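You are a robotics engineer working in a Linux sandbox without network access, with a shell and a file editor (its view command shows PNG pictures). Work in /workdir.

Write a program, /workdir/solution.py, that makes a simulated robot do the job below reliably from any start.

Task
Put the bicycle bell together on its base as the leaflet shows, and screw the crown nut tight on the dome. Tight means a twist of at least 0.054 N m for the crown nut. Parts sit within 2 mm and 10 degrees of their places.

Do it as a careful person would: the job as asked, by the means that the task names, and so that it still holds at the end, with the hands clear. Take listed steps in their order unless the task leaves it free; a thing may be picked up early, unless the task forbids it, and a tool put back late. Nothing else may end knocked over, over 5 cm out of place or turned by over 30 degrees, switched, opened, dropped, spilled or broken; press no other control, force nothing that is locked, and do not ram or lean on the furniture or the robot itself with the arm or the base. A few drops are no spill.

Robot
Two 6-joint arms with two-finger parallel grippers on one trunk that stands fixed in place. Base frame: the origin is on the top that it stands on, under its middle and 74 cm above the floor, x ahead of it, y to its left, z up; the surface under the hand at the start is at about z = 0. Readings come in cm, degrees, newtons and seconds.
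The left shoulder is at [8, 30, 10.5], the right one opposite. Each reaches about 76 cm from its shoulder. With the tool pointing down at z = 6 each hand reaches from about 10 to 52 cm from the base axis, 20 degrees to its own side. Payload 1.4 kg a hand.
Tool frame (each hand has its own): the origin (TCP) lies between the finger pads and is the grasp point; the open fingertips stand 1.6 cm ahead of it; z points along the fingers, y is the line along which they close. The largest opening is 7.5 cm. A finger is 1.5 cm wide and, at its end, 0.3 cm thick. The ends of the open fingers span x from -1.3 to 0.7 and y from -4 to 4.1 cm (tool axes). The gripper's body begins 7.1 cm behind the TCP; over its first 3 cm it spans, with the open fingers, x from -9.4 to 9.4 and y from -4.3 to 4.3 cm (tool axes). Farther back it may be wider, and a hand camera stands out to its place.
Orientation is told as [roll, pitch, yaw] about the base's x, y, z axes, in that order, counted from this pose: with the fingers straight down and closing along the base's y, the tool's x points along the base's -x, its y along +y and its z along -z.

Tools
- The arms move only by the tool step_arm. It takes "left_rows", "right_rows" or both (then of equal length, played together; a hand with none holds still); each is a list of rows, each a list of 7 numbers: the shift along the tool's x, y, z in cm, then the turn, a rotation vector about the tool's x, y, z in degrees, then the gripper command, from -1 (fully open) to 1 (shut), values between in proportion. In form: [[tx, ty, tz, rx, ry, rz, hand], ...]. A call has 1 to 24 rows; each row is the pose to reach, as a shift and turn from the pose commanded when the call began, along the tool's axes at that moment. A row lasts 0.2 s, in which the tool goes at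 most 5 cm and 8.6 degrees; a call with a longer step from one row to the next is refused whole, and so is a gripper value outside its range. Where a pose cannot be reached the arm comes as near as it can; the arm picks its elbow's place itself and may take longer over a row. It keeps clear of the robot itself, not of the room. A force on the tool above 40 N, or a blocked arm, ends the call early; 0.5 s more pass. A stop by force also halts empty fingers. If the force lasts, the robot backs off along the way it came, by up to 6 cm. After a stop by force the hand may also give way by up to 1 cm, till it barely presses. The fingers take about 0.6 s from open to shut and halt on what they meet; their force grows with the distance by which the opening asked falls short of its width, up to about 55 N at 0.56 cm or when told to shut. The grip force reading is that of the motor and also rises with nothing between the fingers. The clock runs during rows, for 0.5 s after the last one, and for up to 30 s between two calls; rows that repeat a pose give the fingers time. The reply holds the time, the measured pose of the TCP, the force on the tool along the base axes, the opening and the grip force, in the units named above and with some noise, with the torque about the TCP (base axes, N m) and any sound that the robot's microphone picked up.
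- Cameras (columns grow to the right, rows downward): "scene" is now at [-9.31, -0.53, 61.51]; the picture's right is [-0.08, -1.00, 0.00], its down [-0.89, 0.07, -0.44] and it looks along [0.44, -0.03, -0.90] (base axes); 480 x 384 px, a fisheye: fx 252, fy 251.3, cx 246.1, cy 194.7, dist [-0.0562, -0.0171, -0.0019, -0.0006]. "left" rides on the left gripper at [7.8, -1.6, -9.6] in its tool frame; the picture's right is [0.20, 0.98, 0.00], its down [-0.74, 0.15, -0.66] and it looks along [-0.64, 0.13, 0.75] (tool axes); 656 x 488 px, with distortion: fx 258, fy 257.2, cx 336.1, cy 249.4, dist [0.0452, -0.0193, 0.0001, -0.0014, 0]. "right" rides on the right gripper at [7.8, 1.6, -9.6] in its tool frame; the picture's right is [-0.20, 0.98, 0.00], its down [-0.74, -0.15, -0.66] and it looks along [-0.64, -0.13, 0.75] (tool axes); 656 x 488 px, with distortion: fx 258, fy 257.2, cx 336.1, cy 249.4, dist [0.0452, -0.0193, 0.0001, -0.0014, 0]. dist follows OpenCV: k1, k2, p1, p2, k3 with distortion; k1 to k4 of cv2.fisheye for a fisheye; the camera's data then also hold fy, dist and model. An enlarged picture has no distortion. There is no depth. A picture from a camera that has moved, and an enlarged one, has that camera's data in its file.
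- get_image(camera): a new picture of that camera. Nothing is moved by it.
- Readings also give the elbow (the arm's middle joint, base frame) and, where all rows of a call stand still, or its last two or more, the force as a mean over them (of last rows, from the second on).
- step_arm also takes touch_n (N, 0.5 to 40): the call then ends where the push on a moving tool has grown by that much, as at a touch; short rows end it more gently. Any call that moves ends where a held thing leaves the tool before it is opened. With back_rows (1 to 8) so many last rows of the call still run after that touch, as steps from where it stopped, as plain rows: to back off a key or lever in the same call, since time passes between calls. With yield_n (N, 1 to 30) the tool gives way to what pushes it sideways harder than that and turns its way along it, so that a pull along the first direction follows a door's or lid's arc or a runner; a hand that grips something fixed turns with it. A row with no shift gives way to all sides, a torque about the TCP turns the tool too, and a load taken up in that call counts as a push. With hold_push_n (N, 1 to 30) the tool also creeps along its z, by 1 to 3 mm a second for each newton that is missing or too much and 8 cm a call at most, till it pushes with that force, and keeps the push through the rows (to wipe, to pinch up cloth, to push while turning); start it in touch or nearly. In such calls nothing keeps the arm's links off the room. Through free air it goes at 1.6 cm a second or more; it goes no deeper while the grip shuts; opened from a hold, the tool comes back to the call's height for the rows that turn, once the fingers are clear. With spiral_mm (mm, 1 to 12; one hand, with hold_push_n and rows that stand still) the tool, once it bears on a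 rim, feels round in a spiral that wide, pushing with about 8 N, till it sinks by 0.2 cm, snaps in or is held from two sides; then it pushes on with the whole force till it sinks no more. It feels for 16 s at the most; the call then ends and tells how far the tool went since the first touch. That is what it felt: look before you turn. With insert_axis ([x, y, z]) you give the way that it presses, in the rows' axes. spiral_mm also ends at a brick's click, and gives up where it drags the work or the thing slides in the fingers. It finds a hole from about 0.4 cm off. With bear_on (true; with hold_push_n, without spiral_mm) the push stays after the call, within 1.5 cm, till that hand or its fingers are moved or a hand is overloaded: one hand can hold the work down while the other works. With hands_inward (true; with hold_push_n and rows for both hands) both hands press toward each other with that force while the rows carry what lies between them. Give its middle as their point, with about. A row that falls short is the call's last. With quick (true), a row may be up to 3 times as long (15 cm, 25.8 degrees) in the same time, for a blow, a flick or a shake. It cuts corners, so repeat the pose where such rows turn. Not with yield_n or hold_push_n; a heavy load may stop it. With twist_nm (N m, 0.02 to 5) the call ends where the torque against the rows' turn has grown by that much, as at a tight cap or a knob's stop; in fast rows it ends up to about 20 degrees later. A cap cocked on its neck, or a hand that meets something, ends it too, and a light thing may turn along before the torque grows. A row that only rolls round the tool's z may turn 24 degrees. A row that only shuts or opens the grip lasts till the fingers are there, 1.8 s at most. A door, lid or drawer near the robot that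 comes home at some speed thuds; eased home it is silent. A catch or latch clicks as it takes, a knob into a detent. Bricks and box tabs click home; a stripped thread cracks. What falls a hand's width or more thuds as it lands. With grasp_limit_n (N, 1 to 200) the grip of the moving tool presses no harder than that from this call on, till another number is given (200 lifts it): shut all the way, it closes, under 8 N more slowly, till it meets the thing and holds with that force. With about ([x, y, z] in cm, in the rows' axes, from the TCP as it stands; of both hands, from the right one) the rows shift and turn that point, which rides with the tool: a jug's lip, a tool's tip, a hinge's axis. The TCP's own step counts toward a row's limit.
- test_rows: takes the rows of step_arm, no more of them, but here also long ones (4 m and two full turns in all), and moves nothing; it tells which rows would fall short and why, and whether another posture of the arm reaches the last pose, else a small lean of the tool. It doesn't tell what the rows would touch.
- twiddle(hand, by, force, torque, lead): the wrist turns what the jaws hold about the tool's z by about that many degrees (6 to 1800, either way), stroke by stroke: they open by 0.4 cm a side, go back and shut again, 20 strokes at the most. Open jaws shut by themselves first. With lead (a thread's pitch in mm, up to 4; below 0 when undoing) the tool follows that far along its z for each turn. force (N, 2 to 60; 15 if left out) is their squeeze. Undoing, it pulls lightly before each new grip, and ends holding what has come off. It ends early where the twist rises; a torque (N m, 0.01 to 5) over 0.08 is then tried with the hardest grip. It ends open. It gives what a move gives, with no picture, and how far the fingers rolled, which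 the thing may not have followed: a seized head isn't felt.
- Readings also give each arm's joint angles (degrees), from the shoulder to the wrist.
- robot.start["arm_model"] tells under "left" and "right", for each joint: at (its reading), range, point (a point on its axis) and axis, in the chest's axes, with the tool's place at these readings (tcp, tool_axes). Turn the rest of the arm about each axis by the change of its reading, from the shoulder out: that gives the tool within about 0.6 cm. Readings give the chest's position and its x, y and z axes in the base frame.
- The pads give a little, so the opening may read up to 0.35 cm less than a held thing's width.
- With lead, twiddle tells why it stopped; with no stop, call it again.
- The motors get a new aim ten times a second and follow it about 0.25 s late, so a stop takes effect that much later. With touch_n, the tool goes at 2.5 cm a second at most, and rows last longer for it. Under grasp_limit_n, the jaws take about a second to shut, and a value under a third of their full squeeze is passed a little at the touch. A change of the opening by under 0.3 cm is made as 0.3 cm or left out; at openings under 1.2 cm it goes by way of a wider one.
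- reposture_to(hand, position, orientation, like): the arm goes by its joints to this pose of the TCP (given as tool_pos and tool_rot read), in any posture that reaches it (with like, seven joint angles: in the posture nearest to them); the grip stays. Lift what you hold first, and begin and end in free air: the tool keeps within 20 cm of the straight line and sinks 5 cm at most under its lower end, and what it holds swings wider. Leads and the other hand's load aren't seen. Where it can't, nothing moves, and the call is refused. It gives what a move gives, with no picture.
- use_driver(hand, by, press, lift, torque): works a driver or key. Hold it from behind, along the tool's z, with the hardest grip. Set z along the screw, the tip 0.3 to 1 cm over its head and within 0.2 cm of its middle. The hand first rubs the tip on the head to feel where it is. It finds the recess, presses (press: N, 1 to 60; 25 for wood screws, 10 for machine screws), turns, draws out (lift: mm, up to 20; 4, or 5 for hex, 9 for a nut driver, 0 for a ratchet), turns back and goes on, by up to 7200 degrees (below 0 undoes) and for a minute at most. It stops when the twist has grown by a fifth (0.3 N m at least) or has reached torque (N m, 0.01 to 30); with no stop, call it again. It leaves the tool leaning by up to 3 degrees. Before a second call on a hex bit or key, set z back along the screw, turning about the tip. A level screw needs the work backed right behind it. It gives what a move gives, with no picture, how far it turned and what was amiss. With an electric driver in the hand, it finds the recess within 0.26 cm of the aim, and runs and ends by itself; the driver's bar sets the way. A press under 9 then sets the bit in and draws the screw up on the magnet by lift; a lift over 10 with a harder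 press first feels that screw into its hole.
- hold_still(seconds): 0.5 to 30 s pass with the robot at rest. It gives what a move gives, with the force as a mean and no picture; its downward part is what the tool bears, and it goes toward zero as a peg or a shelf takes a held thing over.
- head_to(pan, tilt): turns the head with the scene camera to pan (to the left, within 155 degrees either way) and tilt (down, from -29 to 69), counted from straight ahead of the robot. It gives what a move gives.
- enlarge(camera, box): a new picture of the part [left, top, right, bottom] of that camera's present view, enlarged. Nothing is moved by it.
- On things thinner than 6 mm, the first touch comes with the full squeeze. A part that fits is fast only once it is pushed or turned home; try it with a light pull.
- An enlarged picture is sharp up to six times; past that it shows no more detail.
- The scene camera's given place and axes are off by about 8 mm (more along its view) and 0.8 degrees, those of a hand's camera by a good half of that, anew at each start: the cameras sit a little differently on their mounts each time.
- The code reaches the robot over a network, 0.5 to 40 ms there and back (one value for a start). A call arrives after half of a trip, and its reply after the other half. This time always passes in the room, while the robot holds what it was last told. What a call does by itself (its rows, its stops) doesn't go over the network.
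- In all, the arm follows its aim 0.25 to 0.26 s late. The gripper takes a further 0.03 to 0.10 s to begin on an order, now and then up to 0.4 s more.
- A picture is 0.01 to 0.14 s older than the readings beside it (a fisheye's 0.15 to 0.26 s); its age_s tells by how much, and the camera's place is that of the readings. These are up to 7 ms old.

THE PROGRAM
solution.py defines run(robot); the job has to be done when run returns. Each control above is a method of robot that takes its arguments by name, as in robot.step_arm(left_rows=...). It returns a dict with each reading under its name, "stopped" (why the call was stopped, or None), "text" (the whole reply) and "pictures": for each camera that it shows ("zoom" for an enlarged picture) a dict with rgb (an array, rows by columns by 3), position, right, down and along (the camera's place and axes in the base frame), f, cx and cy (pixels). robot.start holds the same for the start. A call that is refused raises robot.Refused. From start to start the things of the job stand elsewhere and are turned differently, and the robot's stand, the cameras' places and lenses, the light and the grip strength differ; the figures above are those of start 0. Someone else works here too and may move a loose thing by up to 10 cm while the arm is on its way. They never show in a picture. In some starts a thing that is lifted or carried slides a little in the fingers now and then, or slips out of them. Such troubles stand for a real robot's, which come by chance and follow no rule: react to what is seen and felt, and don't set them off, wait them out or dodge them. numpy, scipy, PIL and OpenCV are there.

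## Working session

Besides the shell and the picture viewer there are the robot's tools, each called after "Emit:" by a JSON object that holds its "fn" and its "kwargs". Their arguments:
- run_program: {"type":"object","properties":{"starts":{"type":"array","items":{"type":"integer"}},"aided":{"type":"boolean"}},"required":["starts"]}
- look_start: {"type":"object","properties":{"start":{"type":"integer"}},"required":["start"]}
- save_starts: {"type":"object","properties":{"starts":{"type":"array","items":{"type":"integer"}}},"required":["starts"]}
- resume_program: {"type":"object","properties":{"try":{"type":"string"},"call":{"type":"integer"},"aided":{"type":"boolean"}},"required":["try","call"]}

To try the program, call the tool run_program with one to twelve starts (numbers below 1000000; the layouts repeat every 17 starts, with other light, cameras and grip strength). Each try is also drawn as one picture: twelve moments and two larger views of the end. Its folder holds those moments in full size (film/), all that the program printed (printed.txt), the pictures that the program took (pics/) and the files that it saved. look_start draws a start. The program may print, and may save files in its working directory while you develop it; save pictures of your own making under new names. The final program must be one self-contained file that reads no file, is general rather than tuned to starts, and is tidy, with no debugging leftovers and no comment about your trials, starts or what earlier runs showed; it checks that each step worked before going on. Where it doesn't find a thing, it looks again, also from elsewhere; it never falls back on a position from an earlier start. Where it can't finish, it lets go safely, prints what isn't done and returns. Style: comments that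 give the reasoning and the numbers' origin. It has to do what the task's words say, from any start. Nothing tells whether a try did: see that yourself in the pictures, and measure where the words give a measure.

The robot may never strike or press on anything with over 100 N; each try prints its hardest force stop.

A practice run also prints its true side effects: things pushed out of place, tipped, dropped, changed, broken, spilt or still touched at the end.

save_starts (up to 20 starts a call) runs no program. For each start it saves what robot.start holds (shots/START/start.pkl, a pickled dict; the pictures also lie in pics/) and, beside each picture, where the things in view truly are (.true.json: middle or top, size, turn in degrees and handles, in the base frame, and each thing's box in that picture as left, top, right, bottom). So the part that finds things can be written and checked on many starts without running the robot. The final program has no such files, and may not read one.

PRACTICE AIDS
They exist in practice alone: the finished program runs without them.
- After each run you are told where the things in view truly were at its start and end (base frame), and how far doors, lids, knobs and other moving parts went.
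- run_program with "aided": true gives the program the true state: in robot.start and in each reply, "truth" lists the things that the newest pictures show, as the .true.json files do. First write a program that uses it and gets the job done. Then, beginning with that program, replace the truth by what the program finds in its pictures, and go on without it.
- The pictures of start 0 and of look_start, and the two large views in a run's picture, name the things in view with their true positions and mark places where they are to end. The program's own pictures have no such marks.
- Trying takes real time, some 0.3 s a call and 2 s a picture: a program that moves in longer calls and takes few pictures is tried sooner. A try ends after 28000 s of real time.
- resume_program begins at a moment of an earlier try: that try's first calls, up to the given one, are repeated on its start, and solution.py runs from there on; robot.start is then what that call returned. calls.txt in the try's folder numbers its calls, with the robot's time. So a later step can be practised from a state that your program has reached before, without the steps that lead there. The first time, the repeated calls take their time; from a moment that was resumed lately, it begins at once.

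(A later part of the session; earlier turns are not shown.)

```bash
cd /workdir && cat src/10_geom.py src/20_shapes.py; cat dev/x3.py; cat dev/build.sh
```

```text
from functools import partial
from itertools import islice, product

import cv2
import numpy as np
from scipy.ndimage import maximum_filter
from scipy.spatial import ConvexHull, cKDTree
from scipy.spatial.transform import Rotation

# ----------------------------------------------------------------------------------------------
# Poses. Lengths are in cm and angles in degrees; a pose is a 4 x 4 matrix.
# ----------------------------------------------------------------------------------------------

UP = np.array([0.0, 0.0, 1.0])
FINGERS_DOWN = np.diag([-1.0, 1.0, -1.0])  # the tool's axes at roll = pitch = yaw = 0
inv = np.linalg.inv
norm = np.linalg.norm


def unit(v):
    return v / np.maximum(norm(v, axis=-1, keepdims=True), 1e-12)


def rotmat(vector):
    return cv2.Rodrigues(np.radians(np.array(vector, float)))[0]


def rotvec(matrix):
    return Rotation.from_matrix(matrix[:3, :3]).as_rotvec(degrees=True)


def pose(place=(0, 0, 0), turn=(0, 0, 0)):
    """A pose from a place and either a rotation vector or a rotation matrix."""
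    T = np.eye(4)
    T[:3, :3] = turn if np.ndim(turn) == 2 else rotmat(turn)
    T[:3, 3] = place
    return T


def level(x, y, z, yaw=0.0):
    return pose((x, y, z), (0, 0, yaw))


def apply(T, points):
    return np.asarray(points, float) @ T[:3, :3].T + T[:3, 3]


def shifted(T, shift):
    return pose(shift) @ T


def turned(T, pivot, turn):
    """The pose turned about a point; both the point and the turn are in its own axes."""
    return T @ pose(pivot, turn) @ pose(-np.asarray(pivot))


def swung(T, pivot, turn):
    """The same, with the point and the turn in the room's axes."""
    return pose(pivot, turn) @ pose(-np.asarray(pivot)) @ T


def offset(A, B):
    """The shift and turn that take pose A to pose B, in A's axes."""
    D = inv(A) @ B
    return np.r_[D[:3, 3], rotvec(D)]


def yaw_of(T):
    return np.degrees(np.arctan2(T[..., 1, 0] - T[..., 0, 1], T[..., 0, 0] + T[..., 1, 1]))


def bearing(vector):
    return np.degrees(np.arctan2(vector[1], vector[0]))


def tilt_of(T):
    return np.degrees(np.arccos(np.clip(T[2, 2], -1, 1)))


def angle_between(a, b):
    return np.degrees(np.arccos(np.clip((unit(a) * unit(b)).sum(-1), -1, 1)))


def turn_between(a, b):
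    """The shortest turn, as a rotation vector, that takes direction a to direction b."""
    axis = np.cross(a, b)
    return angle_between(a, b) * unit(axis if norm(axis) > 1e-6 else np.cross(a, (0.0, 1.0, 0.0)))


def wrap(angle, period=360.0):
    return (angle + period / 2) % period - period / 2


def hand_pose(place, yaw=0.0, pitch=0.0, roll=0.0):
    """A pose of the tool; at pitch below 0 the fingers point away from the camera's side."""
    return pose(place, Rotation.from_euler("xyz", (roll, pitch, yaw), degrees=True).as_matrix() @ FINGERS_DOWN)


def thinned(points, spacing):
    """One point from each cube of that size: the highest."""
    points = points[np.argsort(-points[:, 2])]
    cubes = np.floor(points / spacing).astype(np.int64) @ np.array([1, 1 << 20, 1 << 40])
    return points[np.unique(cubes, return_index=True)[1]]


# ----------------------------------------------------------------------------------------------
# Solids: meshes that know which of their edges show in a picture.
# ----------------------------------------------------------------------------------------------

class Solid:
    """Triangles, which hide what lies behind them, and edges with the normals of their two faces."""

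    FIELDS = ("triangles", "ends", "normals", "sharp")

    def __init__(self, triangles, ends, normals, sharp):
        self.triangles, self.ends, self.normals, self.sharp = triangles, ends, normals, sharp

    def __add__(self, other):
        return Solid(*(np.concatenate([getattr(self, k), getattr(other, k)]) for k in self.FIELDS))

    def at(self, T):
        return Solid(apply(T, self.triangles), apply(T, self.ends), self.normals @ T[:3, :3].T, self.sharp)

    def middle(self):
        return (self.triangles.min((0, 1)) + self.triangles.max((0, 1))) / 2

    def size(self):
        return np.ptp(self.triangles, axis=(0, 1)).max()

    def dots(self, spacing):
        """Points all over the surface, about that far apart."""
        sides = norm(self.triangles - np.roll(self.triangles, 1, 1), axis=2).max(1)
        splits, dots = np.ceil(sides / spacing + 1e-6).astype(int), []
        for n in np.unique(splits):
            shares = np.array([(i, j, n - i - j) for i in range(n + 1) for j in range(n + 1 - i)]) / n
            dots.append((shares @ self.triangles[splits == n]).reshape(-1, 3))
        return thinned(np.concatenate(dots), spacing)

    def mute(self):
        """The same solid as a mere screen, whose own edges aren't looked for."""
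        return Solid(self.triangles, self.ends[:0], self.normals[:0], self.sharp[:0])

    def markings(self):
        """The same solid with only those edges that are drawn on its faces."""
        drawn = (self.normals[:, 0] == self.normals[:, 1]).all(1)
        return Solid(self.triangles, self.ends[drawn], self.normals[drawn], self.sharp[drawn])


def loft(rings, hollow=False, crease=33.0):
    """A skin over rings of points (anticlockwise, from the bottom up); capped unless it closes on itself.

    Faces that meet at more than `crease` degrees make a sharp edge; other edges show only as outline.
    """
    rings = np.array(rings, float)
    if hollow:
        rings = np.concatenate([rings, rings[:1]])
    else:
        middles = np.broadcast_to(rings.mean(1, keepdims=True), rings.shape)
        rings = np.concatenate([middles[:1], rings, middles[-1:]])
    beside = np.roll(rings, -1, 1)
    a, b, c, d = rings[:-1], beside[:-1], beside[1:], rings[1:]
    faces = unit(np.cross(c - a, d - b))
    triangles = np.concatenate([np.stack(t, 2).reshape(-1, 3, 3) for t in ((a, b, c), (a, c, d))])
    ends = np.concatenate([np.stack(e, 2).reshape(-1, 2, 3) for e in ((a, b), (a, d))])
    normals = np.concatenate([np.stack([faces, np.roll(faces, 1, k)], 2).reshape(-1, 2, 3) for k in (0, 1)])
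    bend = (normals[:, 0] * normals[:, 1]).sum(1)
    keep = (norm(ends[:, 0] - ends[:, 1], axis=1) > 1e-6) & (bend < 1 - 1e-9)
    return Solid(triangles, ends[keep], normals[keep], bend[keep] < np.cos(np.radians(crease)))


def circle(radius, centre=(0, 0), n=24, span=None):
    t = np.radians(np.linspace(*span, n) if span else np.arange(n) * 360.0 / n)
    return np.c_[np.cos(t), np.sin(t)] * radius + centre


def at_height(outline, z):
    return np.c_[outline, np.full(len(outline), z)]


def prism(outline, bottom, top):
    return loft([at_height(outline, bottom), at_height(outline, top)])


def lathe(profile, centre=(0, 0), n=24, **how):
    """A turned solid; the profile lists (radius, height)."""
    return loft([at_height(circle(r, centre, n), z) for r, z in profile], **how)


def pin(centre, radius, bottom, top, chamfer):
    return lathe([(radius, bottom), (radius, top - chamfer), (radius - chamfer, top)], centre, 20)


def capsule(start, end, radius):
    """The outline of a bar with round ends whose centres lie on the x axis."""
    return np.r_[circle(radius, (end, 0), 11, (-90, 90)), circle(radius, (start, 0), 11, (90, 270))]


def block(low, high):
    return prism(np.array([low[:2], (high[0], low[1]), high[:2], (low[0], high[1])]), low[2], high[2])


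def tube(start, end, radius):
    return lathe([(radius, 0), (radius, norm(end - start))], n=8).at(pose(start, turn_between(UP, end - start)))


def rounded_box(low, high, radius):
    rings = []
    for slope in (-90, -60, -30, -0.01, 0.01, 30, 60, 90):
        r = max(radius * np.cos(np.radians(slope)), 1e-3)
        z = (high[2] - radius if slope > 0 else low[2] + radius) + radius * np.sin(np.radians(slope))
        x0, y0, x1, y1 = low[0] + radius, low[1] + radius, high[0] - radius, high[1] - radius
        corners = enumerate([(x1, y1), (x0, y1), (x0, y0), (x1, y0)])
        rings.append(at_height(np.concatenate([circle(r, c, 4, (90 * k, 90 * k + 90)) for k, c in corners]), z))
    return loft(rings, crease=60.0)


def marking(outline, z, side=1.0):
    """A closed line on a level face, such as a hole's rim; side -1 puts it on an underside."""
    points = at_height(outline, z)
    normals = np.broadcast_to(UP * side, (len(points), 2, 3))
    ends = np.stack([points, np.roll(points, -1, 0)], 1)
    return Solid(np.zeros((0, 3, 3)), ends, normals, np.ones(len(points), bool))


def cog(count, root, tip, foot, crest, phase=0.0, pitch=None):
    """The outline of `count` teeth, `foot` wide at the root radius and `crest` wide at the tip radius."""
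    tooth = np.array([(root, -foot / 2), (tip, -crest / 2), (tip, crest / 2), (root, foot / 2)])
    angles = phase + (pitch or 360.0 / count) * np.arange(count)
    return np.concatenate([tooth @ rotmat((0, 0, a))[:2, :2].T for a in angles])


# ----------------------------------------------------------------------------------------------
# The bell. Sizes were measured from close-ups of the parts. The base's frame has its origin where
# the post meets the cup's floor, x away from the lever's gap and z up; a part's frame has its origin
# on its underside.
# ----------------------------------------------------------------------------------------------

LEVER_PIN, GEAR_PIN, SPRING_PIN = np.array([(-1.3, 0.0), (0.3, -1.38), (1.3, 1.4)])
LEVER_HOOK = np.array([0.1, 1.0])  # the lever's own pin for the spring, from its hub
SPRING_EYE, LINK_EYE, RING_PIN, ROTOR_DECK = 1.266, 1.0565, 1.6, 1.3  # holes and pins from their part's middle
COIL_RADIUS, COIL_PITCH = 0.288, 0.143
PIN_TOP, HOOK_TOP, SHOULDER, POST_TOP = 0.94, 0.75, 2.35, 3.2
DOME_SEAT, NUT_SEAT, THREAD_TOP = 0.5, 2.62, 3.11  # heights of undersides; the last is the nut's where it meets the thread
BOARD_TOP, TABLE_TOP = -6.3, -7.2
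BOARD_HALF, PLINTH = np.array([10.0, 16.5]), np.array([3.8, 4.8, -3.6])  # the plinth's half sizes and its top
PEGS = [(-6.2, -8.5, 0.4, 0.8), (-6.2, -13.5, 0.4, 0.8), (-2.05, 8.5, 0.25, 0.8), (0.05, 8.5, 0.25, 0.8),
        (-1.0, 13.5, 0.35, 0.6), (6.5, 13.5, 0.35, 0.8), (4.7, 13.5, 0.3, 0.8), (4.3, 8.0, 0.25, 1.1),
        (6.9, 8.0, 0.25, 1.1), (-6.2, 11.0, 0.45, 1.1)]  # x, y, radius, height

# Sections of a finger: z in the tool's axes, x of its slanting back, and how far its inner and outer
# faces lie outside half the opening. Its front is straight, at x = FRONT.
FINGER = np.array([(-7.1, -8.1, 0.4, 3.2), (-3.0, -4.65, 0.2, 1.53), (-1.1, -2.97, 0.074, 0.761),
                   (1.45, -0.76, 0.0, 0.318), (1.6, -0.44, 0.0, 0.263)])
FRONT, TIP = 0.57, 1.6


def base_solid():
    arc = (-148.0, 158.0)  # the rim leaves a gap for the lever
    section = ((2.575, -0.2), (2.575, 0.35), (2.7, 0.35), (2.7, -0.2))
    solid = loft(np.stack([at_height(circle(r, n=42, span=arc), z) for r, z in section], 1))
    solid += prism(np.r_[circle(2.575, n=42, span=arc), circle(2.7, n=8, span=(arc[1], arc[0] + 360))], -0.2, 0)
    solid += lathe([(0.25, 0), (0.25, SHOULDER)], n=20) + pin((0, 0), 0.195, SHOULDER, POST_TOP, 0.07)
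    solid += pin(LEVER_PIN, 0.18, 0, PIN_TOP, 0.07) + pin(GEAR_PIN, 0.18, 0, PIN_TOP, 0.07)
    solid += lathe([(0.3, 0), (0.3, 0.255)], SPRING_PIN, 20) + pin(SPRING_PIN, 0.125, 0.255, HOOK_TOP, 0.055)
    solid += rounded_box((*-PLINTH[:2], -6.17), PLINTH, 0.2)
    for y in (-3.6, 3.6):
        solid += rounded_box((-1.4, y - 0.6, -4.0), (1.4, y + 0.6, -0.6), 0.2)
    bar = lathe([(0.99, -5.6), (1.11, -5.48), (1.11, 5.48), (0.99, 5.6)], n=32)
    return solid + bar.at(pose((0, 0, -2.0), (90, 0, 0)))


def lever_solid():
    t = 0.256
    solid = block((-2.3, -0.404, 0), (-0.1, 0.404, t)) + marking(circle(0.195), 0, -1)
    solid += rounded_box((-3.1, -0.7, 0), (-2.19, 0.7, 1.0), 0.2) + lathe([(0.556, 0), (0.556, t + 0.001)])
    solid += lathe([(0.195, t), (0.397, t), (0.397, 0.563), (0.195, 0.563)], hollow=True)
    solid += prism(capsule(0, norm(LEVER_HOOK), 0.303), 0, t).at(level(0, 0, 0, bearing(LEVER_HOOK)))
    solid += pin(LEVER_HOOK, 0.125, t, HOOK_TOP, 0.055)
    return solid + prism(np.r_[[(0, 0)], cog(5, 1.58, 1.7, 0.15, 0.06, -57.3, 7.6)[1:-1]], 0, t)


def spring_solid():
    solid = lathe([(COIL_RADIUS, -0.811), (COIL_RADIUS, 0.811)], n=16).at(pose((0, 0, COIL_RADIUS), (0, 90, 0)))
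    for x in (-SPRING_EYE, SPRING_EYE):
        solid += lathe([(0.186, 0), (0.344, 0), (0.344, 0.087), (0.186, 0.087)], (x, 0), hollow=True)
    return solid


def gear_solid():
    wheel = prism(cog(26, 0.843, 0.963, 0.13, 0.06), 0.28, 0.6) + marking(circle(0.195), 0.6)
    return wheel + lathe([(0.45, 0), (0.45, 0.28)]).mute() + marking(circle(0.195), 0, -1)


def link_solid():
    solid = prism(capsule(-LINK_EYE, LINK_EYE, 0.384), 0, 0.325)
    for x in (-LINK_EYE, LINK_EYE):
        solid += marking(circle(0.198, (x, 0)), 0.325) + marking(circle(0.198, (x, 0)), 0, -1)
    return solid


def rotor_solid():
    solid = prism(capsule(-RING_PIN, RING_PIN, 0.548), 0.995, ROTOR_DECK) + marking(circle(0.267), ROTOR_DECK)
    for x in (-RING_PIN, RING_PIN):
        solid += pin((x, 0), 0.165, ROTOR_DECK, 1.896, 0.074)
    return solid + lathe([(0.5, 0), (0.5, 0.995)]).mute() + marking(circle(0.267), 0, -1)


def ring_solid():
    profile = [(0.296, 0), (0.61, 0), (0.652, 0.042), (0.652, 0.315), (0.61, 0.357), (0.296, 0.357),
               (0.243, 0.304), (0.243, 0.053)]
    return lathe(profile, n=32, hollow=True)


def dome_solid():
    slope = np.radians(np.linspace(0, 86, 12))
    cap = zip(2.912 * np.cos(slope) ** 0.604, 0.88 + 1.257 * np.sin(slope) ** 1.03)
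    return lathe([(2.912, 0), *cap], n=40) + marking(circle(0.221), 2.139)


def nut_solid():
    return lathe([(0.649, 0), (0.688, 0.04), (0.688, 0.937), (0.627, 1.0)], n=32) + marking(circle(0.2), 0, -1)


def board_solid():
    """The board in the base's frame, with the pegs on which the kit's parts are laid out."""
    solid = block((*-BOARD_HALF, TABLE_TOP), (*BOARD_HALF, BOARD_TOP))
    for x, y, radius, top in PEGS:
        solid += lathe([(radius, BOARD_TOP), (radius, BOARD_TOP + top)], (x, y), 10).mute()
    return solid


def fingers(width, reach=-3.0):
    """Both fingers in the tool's axes. Only edges that come nearer the tips than `reach` are known closely."""
    solids = []
    for side in (1, -1):
        rings = [(np.array([(FRONT, width / 2 + inner, z), (FRONT, width / 2 + outer, z), (back, width / 2 + outer, z),
                            (back, width / 2 + inner, z)]) * (1, side, 1))[::side] for z, back, inner, outer in FINGER]
        finger = loft(rings, crease=100.0)
        known = finger.ends[:, :, 2].max(1) > reach
        solids.append(Solid(finger.triangles, finger.ends[known], finger.normals[known], finger.sharp[known]))
    return solids[0] + solids[1]


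BASE, BOARD = base_solid(), board_solid()
# The leaflet is an A3 sheet that leans back by 30 degrees; its frame has its origin below its lower edge.
LEAFLET = block((0, -21, -0.1), (30, 21, 0)).at(pose((0, 0, 0.4), (0, -60, 0)))
# The mast of the head stands on the origin; its foot is a disc of 5 cm radius.
MAST = lathe([(5.5, 0), (5.5, 1.5), (3.0, 1.5), (3.0, 30)]).mute()
# The gripper's body with its camera, in the tool's axes: the given size, and 1.2 cm more to the sides.
BODY_LOW, BODY_HIGH = np.array([-9.4, -5.5, -15.0]), np.array([10.0, 5.5, -7.1])
ARM_RADIUS = 5.0
import pickle,time
np.set_printoptions(precision=2,suppress=True,linewidth=200)
LOGF=open('log.txt','w'); NN=[0]; SIGHTS=open('sights.pkl','wb'); TRAIL=[]
def log(*a): print(*a,file=LOGF,flush=True)
def bgr(pic,gamma=.7): return np.clip((pic.rgb/255)**gamma*255,0,255).astype(np.uint8)[:,:,::-1].copy()
def rpy_of(T): return Rotation.from_matrix(T[:3,:3]@FINGERS_DOWN).as_euler('xyz',degrees=True).round(0)
_read=Arm.read
def _read2(self,reply):
    _read(self,reply); TRAIL.append((self.side,self.angles.copy(),reply.get('time_s',0)))
    if 'sound' in reply['text']: log('SOUND',[l for l in reply['text'].split('\n') if 'sound' in l])
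Arm.read=_read2
def note(*w):
    if len(w)>2 and isinstance(w[2],Fit):
        f=w[2]; NN[0]+=1; log(f'#{NN[0]} t{TRAIL[-1][2]:.0f} c{time.process_time():.0f}',w[0],w[1],f'sup {f.support:.2f} n {f.count}',offset(w[3],f.T))
        if len(w)>7:
            a=w[7]; pickle.dump((a.side,a.angles,a.tool,f.T,w[3],f.covariance,f.support,TRAIL[:]),SIGHTS); SIGHTS.flush(); del TRAIL[:-1]
        if len(w)>4 and (w[0]!='base' or f.support<.6) and not (w[0]=='watch' and f.support>.7 and NN[0]%4):
            for k,pic in enumerate(w[4]):
                im=bgr(pic); P=visible_edges(pic,w[5],f.T,w[6],250)[2]
                for u in np.round(pic.pixels(apply(f.T,P))).astype(int): im[u[1],u[0]]=(0,255,0)
                cv2.imwrite(f'n{NN[0]:03d}_{k}.jpg',im,[1,90])
            pickle.dump(([(p.camera,p.f,p.centre,p.cast) for p in w[4]],w[1],f.T,w[3]),open(f'n{NN[0]:03d}.pkl','wb'))
    elif w[0]=='PLAN':
        h=w[2]; log('PLAN',w[1],h.arm.side,round(h.merit,2),h.start[:3,3],f't{tilt_of(h.start):.0f}',rpy_of(h.start@inv(h.held)),'TURN' if h.goal is None else rpy_of(h.goal@inv(h.held)),apply(inv(h.held),(0.06,0,TIP)))
    elif w[0]=='stopped': log('stopped',[l for l in w[1].split('\n') if not l.startswith(('left_','right_','chest','head'))])
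    else: log(*w)
def truth(robot,name): return ([t for t in robot.start['truth'] if t['name']==name]+[None])[0]
#!/bin/bash
# dev/build.sh extra... : solution.py = src + extras
cd /workdir; cat src/*.py > solution.py; for f in "$@"; do echo >> solution.py; cat dev/$f.py >> solution.py; done; python3 -m py_compile solution.py && wc -l solution.py
```

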